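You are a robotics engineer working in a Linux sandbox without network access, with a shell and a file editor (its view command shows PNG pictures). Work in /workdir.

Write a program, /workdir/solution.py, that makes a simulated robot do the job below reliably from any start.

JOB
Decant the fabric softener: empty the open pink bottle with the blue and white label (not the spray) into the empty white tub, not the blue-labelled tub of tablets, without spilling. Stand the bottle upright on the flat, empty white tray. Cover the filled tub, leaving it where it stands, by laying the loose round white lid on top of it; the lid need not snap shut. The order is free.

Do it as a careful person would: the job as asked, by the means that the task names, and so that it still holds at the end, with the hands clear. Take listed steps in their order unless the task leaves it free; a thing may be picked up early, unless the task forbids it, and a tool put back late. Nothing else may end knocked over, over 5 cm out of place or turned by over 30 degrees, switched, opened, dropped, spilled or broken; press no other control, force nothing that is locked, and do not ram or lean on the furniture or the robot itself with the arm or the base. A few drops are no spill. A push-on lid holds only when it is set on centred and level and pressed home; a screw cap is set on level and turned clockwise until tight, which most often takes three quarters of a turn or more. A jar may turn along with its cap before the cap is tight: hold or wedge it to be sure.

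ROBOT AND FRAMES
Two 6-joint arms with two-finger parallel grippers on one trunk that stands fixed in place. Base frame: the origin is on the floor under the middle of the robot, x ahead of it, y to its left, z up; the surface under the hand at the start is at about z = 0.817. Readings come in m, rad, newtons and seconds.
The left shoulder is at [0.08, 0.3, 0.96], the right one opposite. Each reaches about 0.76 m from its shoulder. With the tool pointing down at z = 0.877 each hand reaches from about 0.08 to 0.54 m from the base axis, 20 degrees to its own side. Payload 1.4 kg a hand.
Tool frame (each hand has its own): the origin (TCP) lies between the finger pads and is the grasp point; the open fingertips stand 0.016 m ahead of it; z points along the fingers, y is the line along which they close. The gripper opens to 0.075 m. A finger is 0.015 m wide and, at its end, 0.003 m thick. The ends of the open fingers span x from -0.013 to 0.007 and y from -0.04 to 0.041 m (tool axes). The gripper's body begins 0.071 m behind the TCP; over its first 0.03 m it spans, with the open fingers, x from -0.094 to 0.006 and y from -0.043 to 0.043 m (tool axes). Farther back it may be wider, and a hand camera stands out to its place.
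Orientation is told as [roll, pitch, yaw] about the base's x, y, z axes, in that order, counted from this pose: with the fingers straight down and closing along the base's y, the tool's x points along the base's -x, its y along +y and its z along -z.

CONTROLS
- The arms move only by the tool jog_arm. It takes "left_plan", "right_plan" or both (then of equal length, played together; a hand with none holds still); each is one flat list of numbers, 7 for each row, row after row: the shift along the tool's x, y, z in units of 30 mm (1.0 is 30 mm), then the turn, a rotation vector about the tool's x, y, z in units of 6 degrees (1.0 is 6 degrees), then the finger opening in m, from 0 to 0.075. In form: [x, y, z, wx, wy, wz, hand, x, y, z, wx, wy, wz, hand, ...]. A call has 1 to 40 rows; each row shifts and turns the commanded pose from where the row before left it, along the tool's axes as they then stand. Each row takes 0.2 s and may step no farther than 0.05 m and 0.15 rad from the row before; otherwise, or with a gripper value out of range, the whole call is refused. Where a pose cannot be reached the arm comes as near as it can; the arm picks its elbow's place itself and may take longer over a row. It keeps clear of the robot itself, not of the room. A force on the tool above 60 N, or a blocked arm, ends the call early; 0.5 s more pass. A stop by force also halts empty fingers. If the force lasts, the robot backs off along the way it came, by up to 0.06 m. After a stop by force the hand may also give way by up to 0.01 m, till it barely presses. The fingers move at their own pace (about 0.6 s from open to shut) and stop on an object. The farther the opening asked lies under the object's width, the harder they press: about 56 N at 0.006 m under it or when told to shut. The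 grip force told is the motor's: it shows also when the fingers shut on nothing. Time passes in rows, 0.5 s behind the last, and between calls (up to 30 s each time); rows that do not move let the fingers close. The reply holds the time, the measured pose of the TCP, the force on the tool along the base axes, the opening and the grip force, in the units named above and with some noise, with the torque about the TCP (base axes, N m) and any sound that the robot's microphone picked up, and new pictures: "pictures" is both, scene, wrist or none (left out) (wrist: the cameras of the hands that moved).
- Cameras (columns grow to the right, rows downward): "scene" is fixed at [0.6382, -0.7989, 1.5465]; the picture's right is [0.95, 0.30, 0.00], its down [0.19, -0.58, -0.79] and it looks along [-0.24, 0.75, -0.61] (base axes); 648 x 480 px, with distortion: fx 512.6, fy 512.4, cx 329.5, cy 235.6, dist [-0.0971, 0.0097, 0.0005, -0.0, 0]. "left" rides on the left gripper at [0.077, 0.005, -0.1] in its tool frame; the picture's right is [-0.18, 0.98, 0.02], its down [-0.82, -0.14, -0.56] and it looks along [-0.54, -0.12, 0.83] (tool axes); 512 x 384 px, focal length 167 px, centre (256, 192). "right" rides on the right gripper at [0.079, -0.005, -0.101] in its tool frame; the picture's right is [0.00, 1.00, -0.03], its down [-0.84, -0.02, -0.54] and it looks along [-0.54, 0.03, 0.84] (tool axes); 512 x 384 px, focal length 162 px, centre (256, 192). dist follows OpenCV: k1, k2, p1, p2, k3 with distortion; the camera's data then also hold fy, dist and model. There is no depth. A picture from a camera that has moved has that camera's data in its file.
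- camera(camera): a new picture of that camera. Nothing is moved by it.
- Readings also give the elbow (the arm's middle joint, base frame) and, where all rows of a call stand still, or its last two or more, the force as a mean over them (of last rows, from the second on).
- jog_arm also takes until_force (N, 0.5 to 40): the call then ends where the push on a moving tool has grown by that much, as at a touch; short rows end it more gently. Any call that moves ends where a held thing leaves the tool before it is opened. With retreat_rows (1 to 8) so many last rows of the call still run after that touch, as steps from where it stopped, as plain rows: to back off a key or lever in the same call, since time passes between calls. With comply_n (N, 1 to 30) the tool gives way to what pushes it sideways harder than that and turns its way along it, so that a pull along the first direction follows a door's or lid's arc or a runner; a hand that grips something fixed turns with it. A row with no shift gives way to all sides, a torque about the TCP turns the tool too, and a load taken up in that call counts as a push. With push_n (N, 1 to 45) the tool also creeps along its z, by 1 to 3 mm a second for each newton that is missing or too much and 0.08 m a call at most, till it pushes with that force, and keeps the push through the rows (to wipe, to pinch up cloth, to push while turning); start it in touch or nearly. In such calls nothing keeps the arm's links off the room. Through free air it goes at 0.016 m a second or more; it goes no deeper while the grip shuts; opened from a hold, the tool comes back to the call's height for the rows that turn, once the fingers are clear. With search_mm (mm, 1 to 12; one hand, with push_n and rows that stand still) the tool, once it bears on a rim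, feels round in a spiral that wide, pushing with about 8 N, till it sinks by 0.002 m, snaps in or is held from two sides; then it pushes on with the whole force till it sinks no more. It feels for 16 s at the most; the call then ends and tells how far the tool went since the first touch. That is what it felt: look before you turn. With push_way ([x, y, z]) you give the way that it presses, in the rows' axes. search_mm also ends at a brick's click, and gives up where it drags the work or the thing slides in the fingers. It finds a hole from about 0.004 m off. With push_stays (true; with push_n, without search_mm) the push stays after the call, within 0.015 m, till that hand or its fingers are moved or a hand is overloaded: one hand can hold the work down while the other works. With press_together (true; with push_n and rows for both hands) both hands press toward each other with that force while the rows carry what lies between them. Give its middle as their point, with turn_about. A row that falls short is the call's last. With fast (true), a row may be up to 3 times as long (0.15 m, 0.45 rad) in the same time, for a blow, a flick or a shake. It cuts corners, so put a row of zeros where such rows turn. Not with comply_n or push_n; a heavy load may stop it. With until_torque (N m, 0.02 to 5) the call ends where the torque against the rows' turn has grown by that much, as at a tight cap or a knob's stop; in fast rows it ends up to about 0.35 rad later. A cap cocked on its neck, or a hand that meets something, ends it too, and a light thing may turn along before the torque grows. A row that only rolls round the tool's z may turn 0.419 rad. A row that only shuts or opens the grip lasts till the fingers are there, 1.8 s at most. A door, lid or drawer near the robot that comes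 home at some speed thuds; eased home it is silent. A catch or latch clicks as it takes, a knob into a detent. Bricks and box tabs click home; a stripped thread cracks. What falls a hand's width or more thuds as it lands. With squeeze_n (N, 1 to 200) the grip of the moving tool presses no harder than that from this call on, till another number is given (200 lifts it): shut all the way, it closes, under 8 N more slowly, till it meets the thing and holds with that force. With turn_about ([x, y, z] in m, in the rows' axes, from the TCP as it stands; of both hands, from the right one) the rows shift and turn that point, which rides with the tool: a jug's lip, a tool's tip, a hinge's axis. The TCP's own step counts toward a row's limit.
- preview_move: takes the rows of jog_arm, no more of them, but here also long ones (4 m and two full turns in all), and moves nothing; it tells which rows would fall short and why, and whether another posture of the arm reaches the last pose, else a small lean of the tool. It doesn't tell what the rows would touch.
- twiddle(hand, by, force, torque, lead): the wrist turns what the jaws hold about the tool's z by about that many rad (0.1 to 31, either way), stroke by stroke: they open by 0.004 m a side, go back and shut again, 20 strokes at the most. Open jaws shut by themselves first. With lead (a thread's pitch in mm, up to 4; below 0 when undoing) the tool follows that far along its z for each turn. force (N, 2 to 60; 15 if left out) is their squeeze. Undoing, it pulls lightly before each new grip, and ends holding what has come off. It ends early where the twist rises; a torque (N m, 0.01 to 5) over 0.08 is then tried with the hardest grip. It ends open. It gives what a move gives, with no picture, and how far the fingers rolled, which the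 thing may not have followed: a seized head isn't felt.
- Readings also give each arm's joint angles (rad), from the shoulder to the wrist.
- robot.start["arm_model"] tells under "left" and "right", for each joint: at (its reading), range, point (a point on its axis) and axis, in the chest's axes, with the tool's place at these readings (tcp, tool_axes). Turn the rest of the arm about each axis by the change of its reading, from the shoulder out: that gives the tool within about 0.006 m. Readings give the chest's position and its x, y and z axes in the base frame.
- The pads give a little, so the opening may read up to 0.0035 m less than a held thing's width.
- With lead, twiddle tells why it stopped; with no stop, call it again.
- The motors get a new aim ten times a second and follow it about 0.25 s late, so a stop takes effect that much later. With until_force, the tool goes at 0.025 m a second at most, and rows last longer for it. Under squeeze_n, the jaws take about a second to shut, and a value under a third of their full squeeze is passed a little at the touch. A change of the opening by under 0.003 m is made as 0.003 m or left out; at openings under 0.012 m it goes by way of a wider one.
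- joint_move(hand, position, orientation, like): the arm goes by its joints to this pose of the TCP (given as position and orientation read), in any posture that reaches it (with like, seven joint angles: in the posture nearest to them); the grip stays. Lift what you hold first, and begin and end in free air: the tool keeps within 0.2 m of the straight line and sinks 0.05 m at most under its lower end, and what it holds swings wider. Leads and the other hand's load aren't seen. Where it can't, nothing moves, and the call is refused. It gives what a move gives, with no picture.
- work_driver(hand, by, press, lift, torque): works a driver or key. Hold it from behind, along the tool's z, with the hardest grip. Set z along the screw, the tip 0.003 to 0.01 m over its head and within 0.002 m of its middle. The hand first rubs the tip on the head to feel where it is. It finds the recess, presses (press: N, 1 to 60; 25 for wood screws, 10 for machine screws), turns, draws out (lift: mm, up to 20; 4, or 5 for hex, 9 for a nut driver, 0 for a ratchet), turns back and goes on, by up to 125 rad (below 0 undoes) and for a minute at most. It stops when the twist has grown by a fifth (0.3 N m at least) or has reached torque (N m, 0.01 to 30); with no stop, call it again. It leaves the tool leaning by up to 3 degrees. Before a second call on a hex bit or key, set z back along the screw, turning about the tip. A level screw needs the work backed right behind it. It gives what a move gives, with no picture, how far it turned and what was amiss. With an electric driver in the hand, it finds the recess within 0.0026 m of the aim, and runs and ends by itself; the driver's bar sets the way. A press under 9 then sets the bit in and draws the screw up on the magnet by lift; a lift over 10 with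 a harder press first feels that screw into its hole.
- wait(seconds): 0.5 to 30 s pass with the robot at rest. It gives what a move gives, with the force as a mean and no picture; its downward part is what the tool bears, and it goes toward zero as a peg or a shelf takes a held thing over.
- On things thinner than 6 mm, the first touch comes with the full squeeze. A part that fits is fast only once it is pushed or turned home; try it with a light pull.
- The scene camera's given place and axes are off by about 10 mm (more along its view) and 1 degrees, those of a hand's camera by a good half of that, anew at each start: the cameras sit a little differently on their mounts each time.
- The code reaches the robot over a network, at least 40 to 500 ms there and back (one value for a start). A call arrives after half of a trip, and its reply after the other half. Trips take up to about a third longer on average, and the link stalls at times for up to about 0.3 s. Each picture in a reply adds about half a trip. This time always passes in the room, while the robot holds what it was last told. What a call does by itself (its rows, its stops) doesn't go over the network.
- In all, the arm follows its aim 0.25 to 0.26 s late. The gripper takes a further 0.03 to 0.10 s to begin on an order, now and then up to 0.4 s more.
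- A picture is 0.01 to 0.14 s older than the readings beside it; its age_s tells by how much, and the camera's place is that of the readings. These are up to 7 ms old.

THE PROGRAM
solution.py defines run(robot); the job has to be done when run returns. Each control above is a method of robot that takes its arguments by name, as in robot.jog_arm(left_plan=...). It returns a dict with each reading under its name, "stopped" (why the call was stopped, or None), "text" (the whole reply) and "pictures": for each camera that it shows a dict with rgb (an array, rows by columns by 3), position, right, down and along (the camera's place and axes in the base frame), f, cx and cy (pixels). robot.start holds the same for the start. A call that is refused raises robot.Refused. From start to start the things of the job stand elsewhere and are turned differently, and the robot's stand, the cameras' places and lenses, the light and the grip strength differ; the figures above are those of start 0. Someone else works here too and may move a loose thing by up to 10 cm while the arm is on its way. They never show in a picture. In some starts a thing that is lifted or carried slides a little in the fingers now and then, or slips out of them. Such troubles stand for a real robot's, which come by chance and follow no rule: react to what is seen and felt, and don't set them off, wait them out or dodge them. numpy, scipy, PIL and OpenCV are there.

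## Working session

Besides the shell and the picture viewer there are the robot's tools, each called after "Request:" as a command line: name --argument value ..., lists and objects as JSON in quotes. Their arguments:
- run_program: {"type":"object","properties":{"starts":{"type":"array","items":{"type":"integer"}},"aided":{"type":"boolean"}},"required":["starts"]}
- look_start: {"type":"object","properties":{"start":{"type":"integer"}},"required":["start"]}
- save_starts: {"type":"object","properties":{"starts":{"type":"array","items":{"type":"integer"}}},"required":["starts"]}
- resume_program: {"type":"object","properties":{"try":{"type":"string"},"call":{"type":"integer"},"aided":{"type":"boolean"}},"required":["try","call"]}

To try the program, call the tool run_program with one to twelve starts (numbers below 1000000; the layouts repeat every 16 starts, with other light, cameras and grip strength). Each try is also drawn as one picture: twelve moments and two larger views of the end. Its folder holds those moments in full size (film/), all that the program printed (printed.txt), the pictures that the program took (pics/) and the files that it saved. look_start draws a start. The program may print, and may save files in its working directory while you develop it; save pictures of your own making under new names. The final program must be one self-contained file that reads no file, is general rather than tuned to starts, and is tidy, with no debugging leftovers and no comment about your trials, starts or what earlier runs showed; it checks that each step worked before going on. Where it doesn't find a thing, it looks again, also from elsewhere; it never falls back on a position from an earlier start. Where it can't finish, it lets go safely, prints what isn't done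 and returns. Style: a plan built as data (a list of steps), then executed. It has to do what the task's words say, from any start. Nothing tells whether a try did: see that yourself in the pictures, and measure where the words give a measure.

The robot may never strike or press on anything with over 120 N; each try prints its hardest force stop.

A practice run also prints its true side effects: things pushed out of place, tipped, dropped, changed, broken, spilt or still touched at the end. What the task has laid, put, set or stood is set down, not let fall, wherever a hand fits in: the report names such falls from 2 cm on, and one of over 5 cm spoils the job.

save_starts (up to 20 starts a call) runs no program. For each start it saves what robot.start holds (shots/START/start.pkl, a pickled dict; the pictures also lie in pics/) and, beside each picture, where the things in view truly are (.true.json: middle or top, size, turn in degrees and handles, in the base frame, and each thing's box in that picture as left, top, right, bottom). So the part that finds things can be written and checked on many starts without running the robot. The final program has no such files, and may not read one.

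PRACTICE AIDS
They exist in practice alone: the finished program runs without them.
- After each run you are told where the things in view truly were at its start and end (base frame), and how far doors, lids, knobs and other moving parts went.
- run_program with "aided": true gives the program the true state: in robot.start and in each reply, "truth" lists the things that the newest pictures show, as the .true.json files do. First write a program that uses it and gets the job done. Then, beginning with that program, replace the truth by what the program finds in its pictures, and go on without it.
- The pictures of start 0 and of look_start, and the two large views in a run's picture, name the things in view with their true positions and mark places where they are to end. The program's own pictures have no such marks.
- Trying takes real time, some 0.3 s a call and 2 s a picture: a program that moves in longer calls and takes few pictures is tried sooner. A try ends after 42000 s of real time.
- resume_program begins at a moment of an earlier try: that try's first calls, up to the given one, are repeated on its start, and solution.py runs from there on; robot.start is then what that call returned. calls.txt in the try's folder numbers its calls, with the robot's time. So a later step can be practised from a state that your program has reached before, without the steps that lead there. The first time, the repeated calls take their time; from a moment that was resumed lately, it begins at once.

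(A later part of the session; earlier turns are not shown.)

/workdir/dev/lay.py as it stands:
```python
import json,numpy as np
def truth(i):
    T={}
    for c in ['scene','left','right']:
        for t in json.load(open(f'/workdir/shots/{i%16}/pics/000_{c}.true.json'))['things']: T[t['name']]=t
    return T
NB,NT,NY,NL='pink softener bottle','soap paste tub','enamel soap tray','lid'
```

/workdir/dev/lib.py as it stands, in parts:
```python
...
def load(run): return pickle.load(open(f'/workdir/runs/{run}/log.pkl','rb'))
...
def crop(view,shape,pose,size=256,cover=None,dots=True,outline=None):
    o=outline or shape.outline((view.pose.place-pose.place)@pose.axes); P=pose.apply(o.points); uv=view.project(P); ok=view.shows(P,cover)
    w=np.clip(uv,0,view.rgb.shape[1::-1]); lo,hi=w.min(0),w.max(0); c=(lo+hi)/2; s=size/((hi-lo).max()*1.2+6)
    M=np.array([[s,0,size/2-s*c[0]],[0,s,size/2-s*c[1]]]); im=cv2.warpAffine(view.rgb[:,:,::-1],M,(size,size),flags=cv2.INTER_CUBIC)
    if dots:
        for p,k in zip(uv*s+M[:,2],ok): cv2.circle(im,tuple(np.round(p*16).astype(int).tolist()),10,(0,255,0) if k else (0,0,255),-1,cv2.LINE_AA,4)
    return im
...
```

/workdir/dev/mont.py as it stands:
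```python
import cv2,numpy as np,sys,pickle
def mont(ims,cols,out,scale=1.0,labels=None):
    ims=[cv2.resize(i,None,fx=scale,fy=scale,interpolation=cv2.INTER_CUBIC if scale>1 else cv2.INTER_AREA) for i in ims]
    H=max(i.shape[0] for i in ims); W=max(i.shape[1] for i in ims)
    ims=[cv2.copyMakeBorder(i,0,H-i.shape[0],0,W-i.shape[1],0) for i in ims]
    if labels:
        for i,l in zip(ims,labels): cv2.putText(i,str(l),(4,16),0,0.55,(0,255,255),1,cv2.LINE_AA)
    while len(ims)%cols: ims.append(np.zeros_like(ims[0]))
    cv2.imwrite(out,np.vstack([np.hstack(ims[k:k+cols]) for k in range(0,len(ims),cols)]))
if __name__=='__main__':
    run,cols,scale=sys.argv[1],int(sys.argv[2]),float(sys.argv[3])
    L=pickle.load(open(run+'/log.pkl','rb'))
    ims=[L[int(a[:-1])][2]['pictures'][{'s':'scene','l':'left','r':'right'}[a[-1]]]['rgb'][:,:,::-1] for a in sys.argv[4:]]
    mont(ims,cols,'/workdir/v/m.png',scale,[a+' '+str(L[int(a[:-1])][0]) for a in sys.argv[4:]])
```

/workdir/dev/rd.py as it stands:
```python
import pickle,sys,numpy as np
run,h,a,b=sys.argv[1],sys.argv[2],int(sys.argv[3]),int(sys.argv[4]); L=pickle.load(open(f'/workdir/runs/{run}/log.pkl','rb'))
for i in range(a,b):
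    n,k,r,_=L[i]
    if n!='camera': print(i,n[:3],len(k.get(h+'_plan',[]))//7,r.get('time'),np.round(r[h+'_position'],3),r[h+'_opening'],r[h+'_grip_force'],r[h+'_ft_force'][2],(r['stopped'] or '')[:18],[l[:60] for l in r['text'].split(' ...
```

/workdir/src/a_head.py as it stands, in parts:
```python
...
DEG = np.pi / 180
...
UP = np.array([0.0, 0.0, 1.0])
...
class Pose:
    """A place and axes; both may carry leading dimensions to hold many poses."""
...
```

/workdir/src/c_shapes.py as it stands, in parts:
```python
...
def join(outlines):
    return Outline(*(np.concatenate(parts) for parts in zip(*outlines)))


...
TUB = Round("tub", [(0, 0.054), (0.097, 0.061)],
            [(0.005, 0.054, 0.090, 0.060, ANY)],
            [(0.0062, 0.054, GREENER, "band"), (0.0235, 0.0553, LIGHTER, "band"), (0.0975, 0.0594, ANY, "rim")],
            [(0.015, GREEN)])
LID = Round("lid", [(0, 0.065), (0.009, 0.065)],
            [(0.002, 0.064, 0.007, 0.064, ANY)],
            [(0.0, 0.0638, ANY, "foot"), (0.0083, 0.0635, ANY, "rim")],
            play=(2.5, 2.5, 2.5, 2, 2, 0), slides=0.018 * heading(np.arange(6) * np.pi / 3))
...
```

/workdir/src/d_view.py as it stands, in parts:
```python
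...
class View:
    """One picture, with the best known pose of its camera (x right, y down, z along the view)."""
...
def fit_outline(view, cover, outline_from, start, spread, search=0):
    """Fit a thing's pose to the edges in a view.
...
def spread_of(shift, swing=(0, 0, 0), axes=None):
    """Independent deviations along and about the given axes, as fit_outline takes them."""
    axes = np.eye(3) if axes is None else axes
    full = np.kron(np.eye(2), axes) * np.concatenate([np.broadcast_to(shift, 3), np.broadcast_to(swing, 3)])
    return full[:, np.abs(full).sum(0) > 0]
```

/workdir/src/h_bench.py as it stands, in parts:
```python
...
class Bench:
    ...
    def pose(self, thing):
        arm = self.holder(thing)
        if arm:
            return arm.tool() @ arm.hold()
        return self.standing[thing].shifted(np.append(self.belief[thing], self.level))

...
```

Request:
run_program --starts '[113,120,121,122,123,124,125,126]' --aided true

```text
start 113: the program ran to its end; ended at 234 s after 198 calls; force stops 0; side effects: none; picture: runs/016_start113/film.png
truly, at the start (base frame, m): pink softener bottle middle [0.556, 0.148, 0.904], turned 100.0 degrees; soap paste tub middle [0.628, -0.097, 0.859], turned -146.0 degrees; enamel soap tray middle [0.648, 0.295, 0.818], turned 155.0 degrees; lid middle [0.516, -0.284, 0.815], turned 177.0 degrees; jaw of peg tray one middle [0.812, 0.247, 0.819], turned to -0.0 degrees (shut 0.0, open 17.0); red clothes peg middle [0.82, 0.244, 0.819], turned -97.0 degrees; jaw of peg tray two middle [0.806, 0.157, 0.819], turned to -0.0 degrees (shut 0.0, open 17.0); scrub brush middle [0.823, -0.18, 0.829], turned -89.0 degrees; beige clothes peg middle [0.815, 0.154, 0.819], turned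 -91.0 degrees
truly, at the end (base frame, m): pink softener bottle middle [0.646, 0.295, 0.908], turned 112.0 degrees; soap paste tub middle [0.627, -0.097, 0.859], turned -147.0 degrees; enamel soap tray middle [0.648, 0.295, 0.818], turned 155.0 degrees; lid middle [0.627, -0.097, 0.908], turned -164.0 degrees
truly, parts that move: jaw of peg tray one turns from 0 (shut) to 17 (open) degrees: -0 at the start, -0 to -0 on the way, -0 at the end; jaw of peg tray two turns from 0 (shut) to 17 (open) degrees: -0 at the start, -0 to -0 on the way, -0 at the end; jaw of peg tray four turns from 0 (shut) to 17 (open) degrees: -0 at the start, -0 to -0 on the way, -0 at the end; jaw of peg tray three turns from 0 (shut) to 17 (open) degrees: -0 at the start, -0 to -0 on the way, -0 at the end; jaw of peg tray six turns from 0 (shut) to 17 (open) degrees: -0 at the start, -0 to -0 on the way, -0 at the end; jaw of peg tray eight turns from 0 (shut) to 17 (open) degrees: -0 at the start, -0 to -0 on the way, -0 at the end; jaw of peg tray five turns from 0 (shut) to 17 (open) degrees: -0 at the start, -0 to -0 on the way, -0 at the end; jaw of peg tray seven turns from 0 (shut) to 17 (open) degrees: -0 at the start, -0 to -0 on the way, -0 at the end
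Done.

start 120: the program ran to its end; ended at 209 s after 178 calls; force stops 0; side effects: none; picture: runs/016_start120/film.png
truly, at the start (base frame, m): pink softener bottle middle [0.495, 0.091, 0.923], turned 168.0 degrees; soap paste tub middle [0.516, -0.044, 0.878], turned 0.0 degrees; enamel soap tray middle [0.554, 0.287, 0.837], turned 137.0 degrees; lid middle [0.478, -0.287, 0.834], turned 176.0 degrees; jaw of peg tray one middle [0.777, 0.242, 0.838], turned to -0.0 degrees (shut 0.0, open 17.0); scrub brush middle [0.757, -0.158, 0.848], turned -141.0 degrees; red clothes peg middle [0.786, 0.239, 0.838], turned -96.0 degrees; jaw of peg tray two middle [0.771, 0.152, 0.838], turned to -0.0 degrees (shut 0.0, open 17.0); beige clothes peg middle [0.78, 0.15, 0.838], turned -92.0 degrees; jaw of peg tray three middle [0.806, 0.24, 0.838], turned to -0.0 degrees (shut 0.0, open 17.0); green clothes peg middle [0.815, 0.238, 0.838], turned -92.0 degrees; jaw of peg tray four middle [0.801, 0.15, 0.838], turned to -0.0 degrees (shut 0.0, open 17.0); peg tray middle [0.822, 0.192, 0.846], turned -94.0 degrees; yellow clothes peg middle [0.81, 0.147, 0.838], turned -96.0 degrees; jaw of peg tray five middle [0.836, 0.238, 0.838], turned to -0.0 degrees (shut 0.0, open 17.0)
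truly, at the end (base frame, m): pink softener bottle middle [0.547, 0.281, 0.927], turned -165.0 degrees; soap paste tub middle [0.515, -0.044, 0.878], turned 0.0 degrees; enamel soap tray middle [0.554, 0.287, 0.837], turned 137.0 degrees; lid middle [0.515, -0.044, 0.926], turned -154.0 degrees
truly, parts that move: jaw of peg tray one turns from 0 (shut) to 17 (open) degrees: -0 at the start, -0 to -0 on the way, -0 at the end; jaw of peg tray two turns from 0 (shut) to 17 (open) degrees: -0 at the start, -0 to -0 on the way, -0 at the end; jaw of peg tray three turns from 0 (shut) to 17 (open) degrees: -0 at the start, -0 to -0 on the way, -0 at the end; jaw of peg tray four turns from 0 (shut) to 17 (open) degrees: -0 at the start, -0 to -0 on the way, -0 at the end; jaw of peg tray five turns from 0 (shut) to 17 (open) degrees: -0 at the start, -0 to -0 on the way, -0 at the end; jaw of peg tray six turns from 0 (shut) to 17 (open) degrees: -0 at the start, -0 to -0 on the way, -0 at the end; right counter door turns from 0 (shut) to 105 (open) degrees: 0 at the start, 0 to 0 on the way, 0 at the end
Done.

start 121: the program ran to its end; ended at 216 s after 174 calls; force stops 0; side effects: none; picture: runs/016_start121/film.png
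truly, at the start (base frame, m): pink softener bottle middle [0.546, 0.134, 0.914], turned 166.0 degrees; soap paste tub middle [0.563, -0.004, 0.869], turned -1.0 degrees; enamel soap tray middle [0.542, 0.263, 0.828], turned -180.0 degrees; lid middle [0.512, -0.272, 0.825], turned -178.0 degrees; jaw of peg tray one middle [0.757, 0.283, 0.829], turned to -0.0 degrees (shut 0.0, open 17.0); red clothes peg middle [0.766, 0.281, 0.829], turned -91.0 degrees; scrub brush middle [0.717, -0.11, 0.839], turned -52.0 degrees; jaw of peg tray two middle [0.76, 0.193, 0.829], turned to -0.0 degrees (shut 0.0, open 17.0); beige clothes peg middle [0.769, 0.192, 0.829], turned -85.0 degrees; jaw of peg tray three middle [0.789, 0.284, 0.829], turned to -0.0 degrees (shut 0.0, open 17.0); green clothes peg middle [0.798, 0.283, 0.829], turned -88.0 degrees; jaw of peg tray four middle [0.792, 0.195, 0.829], turned to -0.0 degrees (shut 0.0, open 17.0); peg tray middle [0.809, 0.238, 0.838], turned -88.0 degrees; yellow clothes peg middle [0.801, 0.193, 0.829], turned -90.0 degrees; jaw of peg tray five middle [0.819, 0.285, 0.829], turned to -0.0 degrees (shut 0.0, open 17.0); blue soap bar middle [0.745, 0.051, 0.835], turned -34.0 degrees
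truly, at the end (base frame, m): pink softener bottle middle [0.544, 0.26, 0.918], turned -178.0 degrees; soap paste tub middle [0.562, -0.005, 0.869], turned -2.0 degrees; enamel soap tray middle [0.542, 0.263, 0.828], turned -180.0 degrees; lid middle [0.562, -0.005, 0.918], turned -158.0 degrees
truly, parts that move: jaw of peg tray one turns from 0 (shut) to 17 (open) degrees: -0 at the start, -0 to -0 on the way, -0 at the end; jaw of peg tray two turns from 0 (shut) to 17 (open) degrees: -0 at the start, -0 to -0 on the way, -0 at the end; jaw of peg tray three turns from 0 (shut) to 17 (open) degrees: -0 at the start, -0 to -0 on the way, -0 at the end; jaw of peg tray four turns from 0 (shut) to 17 (open) degrees: -0 at the start, -0 to -0 on the way, -0 at the end; jaw of peg tray five turns from 0 (shut) to 17 (open) degrees: -0 at the start, -0 to -0 on the way, -0 at the end; jaw of peg tray six turns from 0 (shut) to 17 (open) degrees: -0 at the start, -0 to -0 on the way, -0 at the end; right counter door turns from 0 (shut) to 105 (open) degrees: 0 at the start, 0 to 0 on the way, 0 at the end
Done.

start 122: the program ran to its end; ended at 303 s after 181 calls; force stops 0; side effects: none; picture: runs/016_start122/film.png
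truly, at the start (base frame, m): pink softener bottle middle [0.702, -0.044, 0.917], turned -87.0 degrees; soap paste tub middle [0.589, -0.207, 0.872], turned -170.0 degrees; enamel soap tray middle [0.659, 0.175, 0.831], turned -11.0 degrees; lid middle [0.494, -0.386, 0.828], turned 174.0 degrees; scrub brush middle [0.771, -0.307, 0.842], turned -72.0 degrees; detergent box middle [0.61, -0.255, 0.532], turned -91.0 degrees; tablet drawer middle [0.741, 0.458, 0.652], slid to 0.0 (shut 0.0, open 0.368); jaw of peg tray one middle [0.812, 0.133, 0.832], turned to -0.0 degrees (shut 0.0, open 17.0)
truly, at the end (base frame, m): pink softener bottle middle [0.617, 0.162, 0.921], turned -69.0 degrees; soap paste tub middle [0.588, -0.207, 0.872], turned -171.0 degrees; enamel soap tray middle [0.659, 0.175, 0.831], turned -11.0 degrees; lid middle [0.588, -0.207, 0.92], turned -172.0 degrees
truly, parts that move: tablet drawer slides from 0 (shut) to 368 (open) mm: 0 at the start, 0 to 0 on the way, 0 at the end; jaw of peg tray one turns from 0 (shut) to 17 (open) degrees: -0 at the start, -0 to -0 on the way, -0 at the end; jaw of peg tray four turns from 0 (shut) to 17 (open) degrees: -0 at the start, -0 to -0 on the way, -0 at the end; jaw of peg tray six turns from 0 (shut) to 17 (open) degrees: -0 at the start, -0 to -0 on the way, -0 at the end; jaw of peg tray eight turns from 0 (shut) to 17 (open) degrees: -0 at the start, -0 to -0 on the way, -0 at the end; jaw of peg tray two turns from 0 (shut) to 17 (open) degrees: -0 at the start, -0 to -0 on the way, -0 at the end; jaw of peg tray three turns from 0 (shut) to 17 (open) degrees: -0 at the start, -0 to -0 on the way, -0 at the end; jaw of peg tray five turns from 0 (shut) to 17 (open) degrees: -0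 at the start, -0 to -0 on the way, -0 at the end
Done.

start 123: the program ran to its end; ended at 658 s after 600 calls; force stops 0; side effects: none; picture: runs/016_start123/film.png
truly, at the start (base frame, m): pink softener bottle middle [0.703, 0.053, 0.923], turned -71.0 degrees; soap paste tub middle [0.596, -0.123, 0.877], turned -9.0 degrees; enamel soap tray middle [0.591, 0.259, 0.837], turned -116.0 degrees; lid middle [0.517, -0.278, 0.833], turned 178.0 degrees; jaw of peg tray one middle [0.799, 0.261, 0.838], turned to -0.0 degrees (shut 0.0, open 17.0); red clothes peg middle [0.809, 0.258, 0.838], turned -95.0 degrees; jaw of peg tray two middle [0.796, 0.17, 0.838], turned to -0.0 degrees (shut 0.0, open 17.0); beige clothes peg middle [0.806, 0.168, 0.838], turned -90.0 degrees; jaw of peg tray three middle [0.829, 0.26, 0.838], turned to -0.0 degrees (shut 0.0, open 17.0); green clothes peg middle [0.839, 0.257, 0.838], turned -92.0 degrees
truly, at the end (base frame, m): pink softener bottle middle [0.595, 0.257, 0.927], turned -48.0 degrees; soap paste tub middle [0.593, -0.123, 0.877], turned -11.0 degrees; enamel soap tray middle [0.591, 0.259, 0.837], turned -116.0 degrees; lid middle [0.593, -0.123, 0.926], turned -174.0 degrees
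truly, parts that move: jaw of peg tray one turns from 0 (shut) to 17 (open) degrees: -0 at the start, -0 to -0 on the way, -0 at the end; jaw of peg tray two turns from 0 (shut) to 17 (open) degrees: -0 at the start, -0 to -0 on the way, -0 at the end; jaw of peg tray three turns from 0 (shut) to 17 (open) degrees: -0 at the start, -0 to -0 on the way, -0 at the end; jaw of peg tray four turns from 0 (shut) to 17 (open) degrees: -0 at the start, -0 to -0 on the way, -0 at the end; jaw of peg tray six turns from 0 (shut) to 17 (open) degrees: -0 at the start, -0 to -0 on the way, -0 at the end; jaw of peg tray eight turns from 0 (shut) to 17 (open) degrees: -0 at the start, -0 to -0 on the way, -0 at the end; jaw of peg tray five turns from 0 (shut) to 17 (open) degrees: -0 at the start, -0 to -0 on the way, -0 at the end; right counter door turns from 0 (shut) to 105 (open) degrees: 0 at the start, 0 to 0 on the way, 0 at the end
Setback: the hand cannot tip the bottle further as it now holds it
Done.

start 124: the program ran to its end; ended at 226 s after 169 calls; force stops 0; side effects: none; picture: runs/016_start124/film.png
truly, at the start (base frame, m): pink softener bottle middle [0.614, 0.079, 0.904], turned 101.0 degrees; soap paste tub middle [0.569, -0.06, 0.859], turned 61.0 degrees; enamel soap tray middle [0.625, 0.298, 0.818], turned -83.0 degrees; lid middle [0.472, -0.315, 0.815], turned 173.0 degrees; jaw of peg tray one middle [0.798, 0.197, 0.82], turned to -0.0 degrees (shut 0.0, open 17.0); scrub brush middle [0.803, -0.177, 0.829], turned -136.0 degrees; red clothes peg middle [0.807, 0.193, 0.82], turned -99.0 degrees; jaw of peg tray two middle [0.787, 0.107, 0.82], turned to -0.0 degrees (shut 0.0, open 17.0); wad of soap ends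 middle [0.761, -0.553, 0.832], turned -97.0 degrees
truly, at the end (base frame, m): pink softener bottle middle [0.626, 0.298, 0.909], turned 123.0 degrees; soap paste tub middle [0.568, -0.06, 0.859], turned 61.0 degrees; enamel soap tray middle [0.625, 0.298, 0.818], turned -83.0 degrees; lid middle [0.571, -0.058, 0.91], turned -166.0 degrees
truly, parts that move: jaw of peg tray one turns from 0 (shut) to 17 (open) degrees: -0 at the start, -0 to -0 on the way, -0 at the end; jaw of peg tray two turns from 0 (shut) to 17 (open) degrees: -0 at the start, -0 to -0 on the way, -0 at the end; jaw of peg tray four turns from 0 (shut) to 17 (open) degrees: -0 at the start, -0 to -0 on the way, -0 at the end; jaw of peg tray three turns from 0 (shut) to 17 (open) degrees: -0 at the start, -0 to -0 on the way, -0 at the end; jaw of peg tray six turns from 0 (shut) to 17 (open) degrees: -0 at the start, -0 to -0 on the way, -0 at the end; jaw of peg tray eight turns from 0 (shut) to 17 (open) degrees: -0 at the start, -0 to -0 on the way, -0 at the end; jaw of peg tray five turns from 0 (shut) to 17 (open) degrees: -0 at the start, -0 to -0 on the way, -0 at the end; jaw of peg tray seven turns from 0 (shut) to 17 (open) degrees: -0 at the start, -0 to -0 on the way, -0 at the end
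Done.

start 125: the program ran to its end; ended at 263 s after 193 calls; force stops 0; side effects: none; picture: runs/016_start125/film.png
truly, at the start (base frame, m): pink softener bottle middle [0.534, 0.109, 0.908], turned 85.0 degrees; soap paste tub middle [0.59, -0.146, 0.863], turned -63.0 degrees; enamel soap tray middle [0.552, 0.286, 0.822], turned -112.0 degrees; lid middle [0.509, -0.332, 0.819], turned -178.0 degrees; scrub brush middle [0.726, -0.178, 0.833], turned -68.0 degrees; jaw of peg tray one middle [0.758, 0.222, 0.823], turned to -0.0 degrees (shut 0.0, open 17.0); red clothes peg middle [0.767, 0.22, 0.823], turned -92.0 degrees; jaw of peg tray three middle [0.787, 0.223, 0.823], turned to -0.0 degrees (shut 0.0, open 17.0); jaw of peg tray two middle [0.76, 0.132, 0.823], turned to -0.0 degrees (shut 0.0, open 17.0); green clothes peg middle [0.797, 0.221, 0.823], turned -89.0 degrees; beige clothes peg middle [0.77, 0.131, 0.823], turned -87.0 degrees; tablet drawer middle [0.646, 0.536, 0.643], slid to 0.0 (shut 0.0, open 0.368); jaw of peg tray five middle [0.817, 0.224, 0.823], turned to -0.0 degrees (shut 0.0, open 17.0); jaw of peg tray four middle [0.79, 0.133, 0.823], turned to -0.0 degrees (shut 0.0, open 17.0); blue soap bar middle [0.753, -0.054, 0.829], turned -57.0 degrees; peg tray middle [0.808, 0.177, 0.832], turned -88.0 degrees
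truly, at the end (base frame, m): pink softener bottle middle [0.555, 0.287, 0.912], turned 110.0 degrees; soap paste tub middle [0.579, -0.146, 0.863], turned -64.0 degrees; enamel soap tray middle [0.552, 0.286, 0.822], turned -112.0 degrees; lid middle [0.579, -0.146, 0.912], turned -162.0 degrees
truly, parts that move: jaw of peg tray one turns from 0 (shut) to 17 (open) degrees: -0 at the start, -0 to -0 on the way, -0 at the end; jaw of peg tray three turns from 0 (shut) to 17 (open) degrees: -0 at the start, -0 to -0 on the way, -0 at the end; jaw of peg tray two turns from 0 (shut) to 17 (open) degrees: -0 at the start, -0 to -0 on the way, -0 at the end; tablet drawer slides from 0 (shut) to 368 (open) mm: 0 at the start, 0 to 0 on the way, 0 at the end; jaw of peg tray five turns from 0 (shut) to 17 (open) degrees: -0 at the start, -0 to -0 on the way, -0 at the end; jaw of peg tray four turns from 0 (shut) to 17 (open) degrees: -0 at the start, -0 to -0 on the way, -0 at the end; jaw of peg tray six turns from 0 (shut) to 17 (open) degrees: -0 at the start, -0 to -0 on the way, -0 at the end; jaw of peg tray seven turns from 0 (shut) to 17 (open) degrees: -0 at the start, -0 to -0 on the way, -0 at the end
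Done.

start 126: the program ran to its end; ended at 247 s after 199 calls; force stops 0; side effects: none; picture: runs/016_start126/film.png
truly, at the start (base frame, m): pink softener bottle middle [0.592, 0.048, 0.923], turned 49.0 degrees; soap paste tub middle [0.549, -0.187, 0.877], turned -5.0 degrees; enamel soap tray middle [0.653, 0.21, 0.837], turned 9.0 degrees; lid middle [0.496, -0.363, 0.834], turned 175.0 degrees; scrub brush middle [0.738, -0.22, 0.848], turned -153.0 degrees; blue soap bar middle [0.736, -0.053, 0.844], turned -123.0 degrees; jaw of peg tray one middle [0.811, 0.157, 0.838], turned to -0.0 degrees (shut 0.0, open 17.0); red clothes peg middle [0.82, 0.154, 0.838], turned -99.0 degrees; tablet drawer middle [0.739, 0.482, 0.658], slid to 0.0 (shut 0.0, open 0.368)
truly, at the end (base frame, m): pink softener bottle middle [0.654, 0.205, 0.927], turned 66.0 degrees; soap paste tub middle [0.546, -0.187, 0.877], turned -5.0 degrees; enamel soap tray middle [0.653, 0.21, 0.837], turned 9.0 degrees; lid middle [0.546, -0.187, 0.926], turned -170.0 degrees
truly, parts that move: jaw of peg tray one turns from 0 (shut) to 17 (open) degrees: -0 at the start, -0 to -0 on the way, -0 at the end; tablet drawer slides from 0 (shut) to 368 (open) mm: 0 at the start, 0 to 0 on the way, 0 at the end; jaw of peg tray two turns from 0 (shut) to 17 (open) degrees: -0 at the start, -0 to -0 on the way, -0 at the end; jaw of peg tray four turns from 0 (shut) to 17 (open) degrees: -0 at the start, -0 to -0 on the way, -0 at the end; jaw of peg tray three turns from 0 (shut) to 17 (open) degrees: -0 at the start, -0 to -0 on the way, -0 at the end; jaw of peg tray six turns from 0 (shut) to 17 (open) degrees: -0 at the start, -0 to -0 on the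 way, -0 at the end; jaw of peg tray five turns from 0 (shut) to 17 (open) degrees: -0 at the start, -0 to -0 on the way, -0 at the end; jaw of peg tray seven turns from 0 (shut) to 17 (open) degrees: -0 at the start, -0 to -0 on the way, -0 at the end
Done.
```

```bash
cd /workdir && grep -v "settle\|locate tub" runs/016_start123/trace.txt | cut -c1-165 | sed -n '13,200p' | awk 'NR<12 || /SETBACK|>>|fingers/ || NR%3==0' | head -70
```

```text
 23  31.9 locate bottle True l0.73/0.9 [0.704 0.053 0.923] tilt 0.0 err [ 1.  0. -0.] ttilt 0
 24  34.1 fingers left 0.0628 [0.706 0.052 0.925] az -21 pitch 14 28.3
 26  35.5 hold True l0.59/0.9 [0.705 0.053 0.924] tilt 0.9 err [ 4. -1.  1.] ttilt 0 tcp in thing [-0.  0. 96.] [-0.97 -0.   -0.26] op 0.0626
 28  37.7 hold True l0.63/0.9 [0.699 0.055 0.935] tilt 2.8 err [ 4. -1.  2.] ttilt 3 tcp in thing [-0.  0. 96.] [-0.96 -0.   -0.27] op 0.0626
 30  40.4 hold True l0.60/0.9 [0.707 0.053 0.995] tilt 2.1 err [ 4. -0.  3.] ttilt 2 tcp in thing [ 0. -0. 96.] [-0.96 -0.   -0.27] op 0.0626
 33  43.2 hold True l0.59/0.9 [0.706 0.052 0.99 ] tilt 2.0 err [ 4. -1.  2.] ttilt 3 tcp in thing [-0.  0. 96.] [-0.96 -0.   -0.27] op 0.0626
 33  43.2 >> ready_to_pour
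 33  43.2 << ready_to_pour True
 33  43.2 >> pour
 36  47.3 hold True l0.62/0.9 [ 0.634 -0.002  1.003] tilt 1.2 err [3. 0. 3.] ttilt 1 tcp in thing [ 1. -1. 96.] [-0.96 -0.   -0.28] op 0.0626
 42  53.9 hold True l0.60/0.9 [ 0.634 -0.013  0.998] tilt 24.5 err [4. 0. 2.] ttilt 25 tcp in thing [ 0. -1. 96.] [-0.96  0.01 -0.28] op 0.0626
 46  59.8 hold True l0.62/0.9 [ 0.626 -0.029  0.995] tilt 44.3 err [3. 0. 2.] ttilt 44 tcp in thing [ 1. -1. 96.] [-0.96  0.   -0.28] op 0.0628
 57  68.3 hold True l0.61/0.9 [ 0.63  -0.021  0.978] tilt 55.8 err [3. 0. 3.] ttilt 56 tcp in thing [ 1. -1. 96.] [-0.96  0.   -0.28] op 0.0628
 68  77.0 hold True l0.56/0.9 [ 0.633 -0.016  0.976] tilt 67.2 err [ 5. -0.  3.] ttilt 67 tcp in thing [ 1. -1. 97.] [-0.96  0.01 -0.29] op 0.0619
 80  86.5 hold True l0.59/0.8 [ 0.633 -0.013  0.982] tilt 78.2 err [ 7. -0. -1.] ttilt 77 tcp in thing [-3.  2. 98.] [-0.97  0.   -0.26] op 0.0619
 93  97.7 hold True l0.55/0.8 [ 0.631 -0.012  0.986] tilt 89.9 err [7. 1. 0.] ttilt 88 tcp in thing [-2.  2. 98.] [-0.97 -0.01 -0.25] op 0.0619
107 111.0 hold True l0.58/0.9 [ 0.63  -0.02   1.008] tilt 100.6 err [5. 7. 6.] ttilt 100 tcp in thing [ 1. -1. 97.] [-0.94 -0.   -0.35] op 0.0619
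110 113.3 SETBACK the hand cannot tip the bottle further as it now holds it
111 119.5 >> secure_loads
115 120.6 hold True l0.62/0.9 s0.76/0.7 [ 0.636 -0.006  1.014] tilt 2.6 err [2. 1. 2.] ttilt 3 tcp in thing [ 2.  0. 97.] [-0.93  0.   -0.36] op 0.0616
115 120.6 >> withdraw
115 120.6 >> survey
119 124.6 locate lid True r0.84/0.5 [ 0.515 -0.278  0.833] tilt 0.0 err [-2.  0.  0.] ttilt 0
119 124.6 >> take_bottle
119 124.6 >> ready_to_pour
119 124.6 >> pour
123 131.9 hold True l0.63/0.9 [ 0.646 -0.007  0.996] tilt 0.1 err [ 1. -0.  0.] ttilt 0 tcp in thing [ 1.  0. 97.] [-0.93  0.   -0.36] op 0.0616
133 141.4 hold True l0.59/0.9 [ 0.635 -0.03   0.982] tilt 48.3 err [ 1. -1.  0.] ttilt 48 tcp in thing [ 1. -0. 97.] [-0.93  0.   -0.35] op 0.0616
141 147.0 hold True l0.58/0.9 [ 0.641 -0.023  0.975] tilt 59.5 err [ 3. -1.  1.] ttilt 59 tcp in thing [ 0. -0. 97.] [-0.94  0.01 -0.35] op 0.0616
151 154.8 hold True l0.55/0.9 [ 0.642 -0.019  0.965] tilt 70.7 err [ 3. -2.  1.] ttilt 71 tcp in thing [ 0. -0. 97.] [-0.94  0.01 -0.35] op 0.0616
161 162.6 hold True l0.59/0.8 [ 0.642 -0.017  0.974] tilt 81.0 err [ 6. -2. -2.] ttilt 79 tcp in thing [-4.  2. 99.] [-0.95 -0.   -0.31] op 0.0616
171 170.4 hold True l0.54/0.9 [ 0.637 -0.019  0.998] tilt 91.1 err [ 2. -1.  2.] ttilt 90 tcp in thing [ 0. -0. 97.] [-0.94 -0.01 -0.34] op 0.0616
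182 179.7 hold True l0.62/0.9 [ 0.638 -0.025  1.009] tilt 101.2 err [ 1. -1.  3.] ttilt 102 tcp in thing [ 1. -0. 97.] [-0.93  0.01 -0.38] op 0.0616
193 189.1 hold True l0.60/0.8 [ 0.636 -0.036  1.018] tilt 114.8 err [5. 0. 2.] ttilt 114 tcp in thing [-2.  2. 98.] [-0.94  0.   -0.35] op 0.0616
205 210.1 >> bottle_emptied
206 210.1 >> secure_loads
210 211.3 >> withdraw
210 211.3 >> survey
214 214.9 >> take_bottle
214 214.9 >> ready_to_pour
214 214.9 >> pour
224 229.2 hold True l0.60/0.9 [ 0.634 -0.033  0.986] tilt 44.9 err [ 1. -2.  0.] ttilt 44 tcp in thing [ 1. -0. 97.] [-0.94  0.   -0.35] op 0.0616
232 234.7 hold True l0.60/0.9 [ 0.638 -0.024  0.971] tilt 55.9 err [ 1. -2.  1.] ttilt 56 tcp in thing [ 1. -0. 97.] [-0.94  0.01 -0.35] op 0.0616
240 241.0 hold True l0.55/0.9 [ 0.641 -0.02   0.971] tilt 66.8 err [ 1. -1.  1.] ttilt 67 tcp in thing [ 1. -0. 97.] [-0.93  0.   -0.36] op 0.0616
249 248.1 hold True l0.59/0.8 [ 0.643 -0.017  0.967] tilt 77.9 err [ 5. -2. -2.] ttilt 76 tcp in thing [-4.  2. 99.] [-0.95 -0.   -0.32] op 0.0616
259 256.5 hold True l0.55/0.9 [ 0.639 -0.019  0.991] tilt 87.9 err [ 1. -1.  1.] ttilt 86 tcp in thing [ 1. -1. 97.] [-0.94 -0.01 -0.33] op 0.0616
268 264.0 hold True l0.60/0.9 [ 0.639 -0.024  1.002] tilt 98.9 err [ 0. -1.  3.] ttilt 98 tcp in thing [ 2. -1. 97.] [-0.94 -0.   -0.35] op 0.0616
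279 273.4 hold True l0.61/0.9 [ 0.634 -0.033  1.018] tilt 109.8 err [ 2. -0.  2.] ttilt 111 tcp in thing [ 1. -0. 97.] [-0.93  0.01 -0.38] op 0.0616
291 283.7 hold True l0.62/0.9 [ 0.628 -0.048  1.035] tilt 120.2 err [ 2. -1.  2.] ttilt 120 tcp in thing [ 0.  0. 97.] [-0.93  0.01 -0.36] op 0.0616
296 297.9 >> bottle_emptied
297 297.9 << bottle_emptied False
297 297.9 >> secure_loads
301 299.1 >> withdraw
301 299.1 >> survey
305 303.0 locate tray True s0.84/1.0 r0.94/0.9 [0.593 0.258 0.837] tilt 0.0 err [ 2. -1. -0.] ttilt 0
305 303.0 >> take_bottle
305 303.0 >> ready_to_pour
305 303.0 << ready_to_pour True
305 303.0 >> pour
314 316.4 hold True l0.61/0.9 [ 0.643 -0.02   0.994] tilt 24.8 err [ 1. -3. -0.] ttilt 25 tcp in thing [ 1. -0. 97.] [-0.94  0.01 -0.35] op 0.0616
324 326.0 hold True l0.60/0.9 [ 0.637 -0.029  0.982] tilt 52.1 err [ 1. -3.  0.] ttilt 52 tcp in thing [ 1. -0. 97.] [-0.93  0.01 -0.36] op 0.0616
333 333.1 hold True l0.56/0.9 [ 0.64  -0.021  0.976] tilt 63.2 err [ 0. -2.  0.] ttilt 63 tcp in thing [ 1. -0. 97.] [-0.93  0.   -0.36] op 0.0616
344 342.4 hold True l0.56/0.9 [ 0.641 -0.018  0.97 ] tilt 73.5 err [ 1. -2.  1.] ttilt 73 tcp in thing [ 0. -0. 97.] [-0.94  0.   -0.35] op 0.0616
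356 352.8 hold True l0.57/0.8 [ 0.643 -0.019  0.98 ] tilt 84.5 err [ 6. -2. -2.] ttilt 83 tcp in thing [-4.  2. 99.] [-0.95 -0.   -0.32] op 0.0616
369 364.7 hold True l0.58/0.9 [ 0.64  -0.021  0.992] tilt 95.3 err [ 1. -1.  3.] ttilt 94 tcp in thing [ 1. -1. 97.] [-0.94 -0.01 -0.34] op 0.0616
380 374.2 hold True l0.62/0.9 [ 0.638 -0.028  1.013] tilt 106.2 err [ 2. -0.  2.] ttilt 107 tcp in thing [ 1. -0. 96.] [-0.93  0.01 -0.38] op 0.0616
390 382.4 hold True l0.61/0.9 [ 0.63  -0.042  1.026] tilt 117.2 err [ 0. -2.  1.] ttilt 117 tcp in thing [ 0.  0. 97.] [-0.93  0.01 -0.37] op 0.0616
397 398.5 >> bottle_emptied
398 398.5 pink None 0.01 lightened -0.4
398 398.5 >> secure_loads
```

```bash
cd /workdir && for s in 124 125 126; do echo == $s; sed -n '/>> lay_lid/,/<< lid_on_tub/p' runs/016_start$s/trace.txt | grep -v pink | grep -v '>>\|<<' | cut -c1-200; done; python3 dev/rd.py 016_start125 right 176 190
```

```text
== 124
150 191.3 locate tub True l0.83/1.0 s0.80/1.0 [ 0.571 -0.06   0.859] tilt 0.0 err [ 2.  0. -0.] ttilt 0
154 197.8 hold True l0.87/0.8 s0.66/0.9 r0.87/0.5 [ 0.576 -0.055  0.956] tilt 7.8 err [ 1. -1. -0.] ttilt 9 tcp in thing [-54.  10.   5.] [-0.    1.   -0.01] op 0.0086
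154 197.8 locate tub True r0.70/0.9 l0.82/0.8 s0.80/0.8 [ 0.571 -0.06   0.859] tilt 0.0 err [ 2.  0. -0.] ttilt 0
155 202.5 settle right 1.4 w 0.9 room 0.49
158 202.5 hold True l0.93/0.8 s0.76/0.9 r0.84/0.5 [ 0.575 -0.057  0.929] tilt 8.2 err [3. 0. 0.] ttilt 9 tcp in thing [-56.   9.   4.] [0. 1. 0.] op 0.0086
158 202.5 locate tub True r0.66/0.8 l0.82/0.7 s0.78/0.7 [ 0.571 -0.059  0.859] tilt 0.0 err [ 2.  1. -0.] ttilt 0
159 206.8 settle right 0.3 w 1.1 room 0.45
160 207.9 settle right 0.9 w 0.3 room 0.40
161 209.4 fingers right 0.0144 [ 0.514 -0.07   0.925] az 51 pitch 5 0.1
166 217.7 locate lid True l0.55/1.0 s0.56/1.0 r0.54/1.0 [ 0.572 -0.059  0.909] tilt 0.0 err [ 1. -1. -1.] ttilt 4
== 125
173 227.7 locate tub True s0.74/1.0 l0.75/1.0 [ 0.592 -0.146  0.863] tilt 0.0 err [2. 0. 0.] ttilt 0
177 233.2 hold True l0.77/0.9 s0.74/0.8 r0.93/0.4 [ 0.594 -0.147  0.962] tilt 8.8 err [ 2. -0.  1.] ttilt 9 tcp in thing [-59.  -3.   4.] [-0.01  1.    0.02] op 0.0086
177 233.2 locate tub True r0.73/0.9 l0.77/0.9 s0.77/0.5 [ 0.592 -0.146  0.863] tilt 0.0 err [2. 0. 0.] ttilt 0
178 237.8 settle right 1.0 w 1.6 room 0.48
181 237.8 hold True l0.88/0.9 s0.70/0.8 r0.92/0.5 [ 0.597 -0.146  0.935] tilt 8.2 err [ 2. -1.  1.] ttilt 8 tcp in thing [-58.  -2.   4.] [-0.01  1.    0.03] op 0.0082
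181 237.8 locate tub True r0.76/0.8 l0.83/0.8 s0.77/0.4 [ 0.592 -0.146  0.863] tilt 0.0 err [ 2. -0.  0.] ttilt 0
182 241.9 settle right 1.2 w 1.3 room 0.46
184 244.3 settle right 1.0 w -0.6 room 0.45
185 245.6 fingers right 0.0152 [ 0.536 -0.162  0.929] az 52 pitch 5 0.1
190 254.0 locate lid True s0.57/1.0 l0.66/1.0 r0.67/0.5 [ 0.584 -0.146  0.913] tilt 0.0 err [ 5. -0.  1.] ttilt 0
== 126
178 212.4 locate tub True l0.69/1.0 s0.74/1.0 [ 0.551 -0.187  0.877] tilt 0.0 err [ 2.  0. -0.] ttilt 0
182 217.3 hold True l0.73/0.8 s0.56/1.0 r0.89/0.4 [ 0.555 -0.187  0.971] tilt 8.5 err [ 2.  1. -1.] ttilt 9 tcp in thing [-58.   6.   4.] [-0.02  1.    0.04] op 0.0083
182 217.3 locate tub True r0.72/1.0 l0.73/0.9 s0.86/0.7 [ 0.55  -0.187  0.877] tilt 0.0 err [ 1.  0. -0.] ttilt 0
185 223.7 settle right 0.8 w 0.1 room 0.35
188 223.7 hold True l0.85/0.8 s0.63/1.0 r0.91/0.4 [ 0.556 -0.187  0.946] tilt 8.5 err [ 3.  1. -1.] ttilt 9 tcp in thing [-58.   8.   4.] [-0.02  1.    0.05] op 0.008
188 223.7 locate tub True r0.73/0.8 l0.74/0.7 s0.80/0.6 [ 0.55  -0.187  0.877] tilt 0.0 err [ 1.  0. -0.] ttilt 0
189 227.3 settle right 1.4 w 0.9 room 0.30
190 228.6 settle right 1.3 w 0.3 room 0.27
191 230.0 fingers right 0.015 [ 0.493 -0.196  0.944] az 47 pitch 3 0.0
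196 238.3 locate lid True l0.64/1.0 s0.45/1.0 r0.69/0.7 [ 0.548 -0.187  0.927] tilt 0.0 err [2. 0. 1.] ttilt 0
178 jog 7 237.8 [ 0.545 -0.155  0.942] 0.0082 38.2 2.2  
182 jog 4 241.9 [ 0.546 -0.155  0.927] 0.0082 38.5 1.3  
183 jog 3 243.2 [ 0.541 -0.157  0.926] 0.0082 38.9 -2.4  
184 jog 2 244.3 [ 0.54  -0.156  0.926] 0.0082 38.6 -1.8  
185 jog 3 245.6 [ 0.54  -0.155  0.928] 0.0152 0.1 -1.8  
186 jog 16 249.4 [ 0.492 -0.17   0.925] 0.0152 0.0 -3.0  
187 jog 19 254.0 [ 0.296 -0.382  1.048] 0.0152 0.0 -0.9  
```

```bash
cd /workdir && grep -B3 -A2 ">> bottle_emptied" runs/016_start123/trace.txt | cut -c1-170; grep -h "pink None" runs/01[2-6]*/trace.txt | awk '$5>0{printf "%s/%s ",$5,$7}'
```

```text
201 197.2 hold True l0.61/0.8 [ 0.631 -0.045  1.031] tilt 120.9 err [ 4. -0.  3.] ttilt 121 tcp in thing [-0.  0. 97.] [-0.93  0.01 -0.36] op 0.0616
203 197.2 locate tub True s0.84/0.7 r0.79/0.7 [ 0.596 -0.123  0.878] tilt 0.0 err [-0. -0.  1.] ttilt 0
203 197.2 settle left 4.3 w 1.1 room 0.06
205 210.1 >> bottle_emptied
206 210.1 pink None 0.01 lightened 0.2
206 210.1 << bottle_emptied False
--
291 283.7 hold True l0.62/0.9 [ 0.628 -0.048  1.035] tilt 120.2 err [ 2. -1.  2.] ttilt 120 tcp in thing [ 0.  0. 97.] [-0.93  0.01 -0.36] op 0.0616
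293 283.7 locate tub True s0.83/0.7 r0.81/0.7 [ 0.596 -0.123  0.878] tilt 0.0 err [-0. -0.  1.] ttilt 0
294 286.1 settle left 1.1 w 0.3 room 0.06
296 297.9 >> bottle_emptied
297 297.9 pink None 0.01 lightened -0.5
297 297.9 << bottle_emptied False
--
392 384.2 hold True l0.61/0.9 [ 0.628 -0.047  1.037] tilt 120.2 err [ 1. -1.  1.] ttilt 121 tcp in thing [ 1. -0. 97.] [-0.93  0.02 -0.36] op 0.0616
394 384.2 locate tub True s0.83/0.7 r0.78/0.7 [ 0.595 -0.124  0.878] tilt 0.0 err [-1. -1.  1.] ttilt 0
395 386.8 settle left 1.1 w 1.2 room 0.06
397 398.5 >> bottle_emptied
398 398.5 pink None 0.01 lightened -0.4
398 398.5 << bottle_emptied False
--
509 516.4 hold True r0.60/0.7 [ 0.599 -0.194  1.044] tilt 129.3 err [ 2. -3.  1.] ttilt 130 tcp in thing [-0. -1. 85.] [-0.93  0.01 -0.36] op 0.0614
511 516.4 locate tub True s0.83/0.9 l0.79/1.0 [ 0.596 -0.123  0.878] tilt 0.0 err [-0. -0.  1.] ttilt 0
512 519.0 settle right 1.6 w 1.1 room 0.22
514 531.3 >> bottle_emptied
515 531.3 pink None 0.16 lightened -0.8
515 531.3 << bottle_emptied True
0.51/3.4 0.21/1.6 0.62/2.8 0.01/2.8 0.41/2.5 0.38/2.9 0.52/3.8 0.47/3.9 0.40/2.9 0.24/-2.6 0.62/2.7 0.47/3.6 0.38/3.0 0.40/2.5 0.19/2.8 0.33/2.3 0.22/3.4 0.11/3.2 0.59/3.4 0.22/3.0 0.11/3.5 0.57/3.4 0.01/0.2 0.01/-0.5 0.01/-0.4 0.16/-0.8 0.06/2.3 0.18/3.3 0.19/2.5 
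```

```bash
cd /workdir/dev && cat > t21.py <<'E'
# tilt fit of the laid lid from the logged last views
from lib import *
ims=[]
for run in sys.argv[1:]:
    L=load(run); F=pickle.load(open(f'/workdir/runs/{run}/fits.pkl','rb')); F=[f for f in F if f[2]=='lid']; last=F[-1][0]; out=[]; done=set()
    for i,cam,_,vp,va,fp,fa,sup,ok in F:
        if abs(i-last)>2 or i in done: continue
        done.add(i); v=View(L[i][2]['pictures'][cam]); v.pose=Pose(vp,va)
        f=fit_outline(v,None,LID.outline,Pose(fp,fa),spread_of(0.003,(4*DEG,4*DEG,0)),3000); n=f.pose.axes[:,2]
        out.append('%s %.2f->%.2f n(%.1f,%.1f)'%(cam[0],sup,f.support,n[0]/DEG,n[1]/DEG))
        ims.append(crop(v,TUB,Pose(fp-0.093*UP),300,dots=False))
        T=[t for t in L[i][2].get('truth',[]) if t['name']=='lid']
    print(run,T and T[0]['tilt'],' | '.join(sorted(out)))
mont(ims[:12],6,'/workdir/v/m.png')
E
python3 t21.py 016_start124 015_start112 016_start125 015_start119 014_start111 015_start116 015_start117 015_start118 016_start113 016_start120 016_start121 016_start122 016_start126 014_start100
```

```text
016_start124 4 l 0.55->0.78 n(3.0,3.0) | r 0.54->0.69 n(3.1,1.8) | s 0.56->0.61 n(4.3,2.4)
015_start112 5 l 0.58->0.80 n(4.4,2.2) | r 0.64->0.84 n(4.5,1.3) | s 0.71->0.80 n(4.4,2.3)
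016_start125 0 l 0.66->0.70 n(0.1,1.3) | r 0.67->0.64 n(-2.7,-6.3) | s 0.57->0.54 n(-0.1,1.5)
015_start119 5 l 0.54->0.77 n(3.6,3.1) | r 0.57->0.82 n(3.5,1.6) | s 0.59->0.60 n(5.3,1.9)
014_start111 5 l 0.59->0.71 n(3.0,4.5) | r 0.58->0.75 n(2.2,3.0) | s 0.59->0.59 n(3.4,5.5)
015_start116 5 l 0.61->0.78 n(4.4,1.3) | r 0.55->0.71 n(4.3,0.3) | s 0.53->0.61 n(6.0,4.1)
015_start117 0 l 0.73->0.72 n(0.1,1.0) | r 0.68->0.63 n(1.1,-4.1) | s 0.58->0.59 n(-0.7,-0.8)
015_start118 0 l 0.72->0.73 n(-0.4,0.9) | r 0.69->0.71 n(-0.5,-0.4) | s 0.71->0.63 n(0.4,3.1)
016_start113 0 l 0.76->0.79 n(-0.4,0.7) | r 0.64->0.55 n(-0.7,1.7) | s 0.60->0.67 n(0.8,1.7)
016_start120 0 l 0.70->0.72 n(-0.5,0.5) | r 0.62->0.60 n(-1.1,1.1) | s 0.69->0.72 n(1.8,0.9)
016_start121 0 l 0.84->0.85 n(-0.1,0.7) | r 0.66->0.72 n(-0.9,-0.5) | s 0.77->0.77 n(-0.0,-0.3)
016_start122 0 l 0.72->0.71 n(0.7,0.6) | r 0.67->0.65 n(0.9,-1.4) | s 0.57->0.65 n(4.2,0.0)
016_start126 0 l 0.64->0.66 n(0.0,1.0) | r 0.69->0.59 n(-0.2,-1.6) | s 0.45->0.50 n(7.6,0.1)
014_start100 0 l 0.65->0.69 n(-0.5,1.1) | r 0.49->0.53 n(1.7,-0.9) | s 0.57->0.60 n(1.4,4.3)
```

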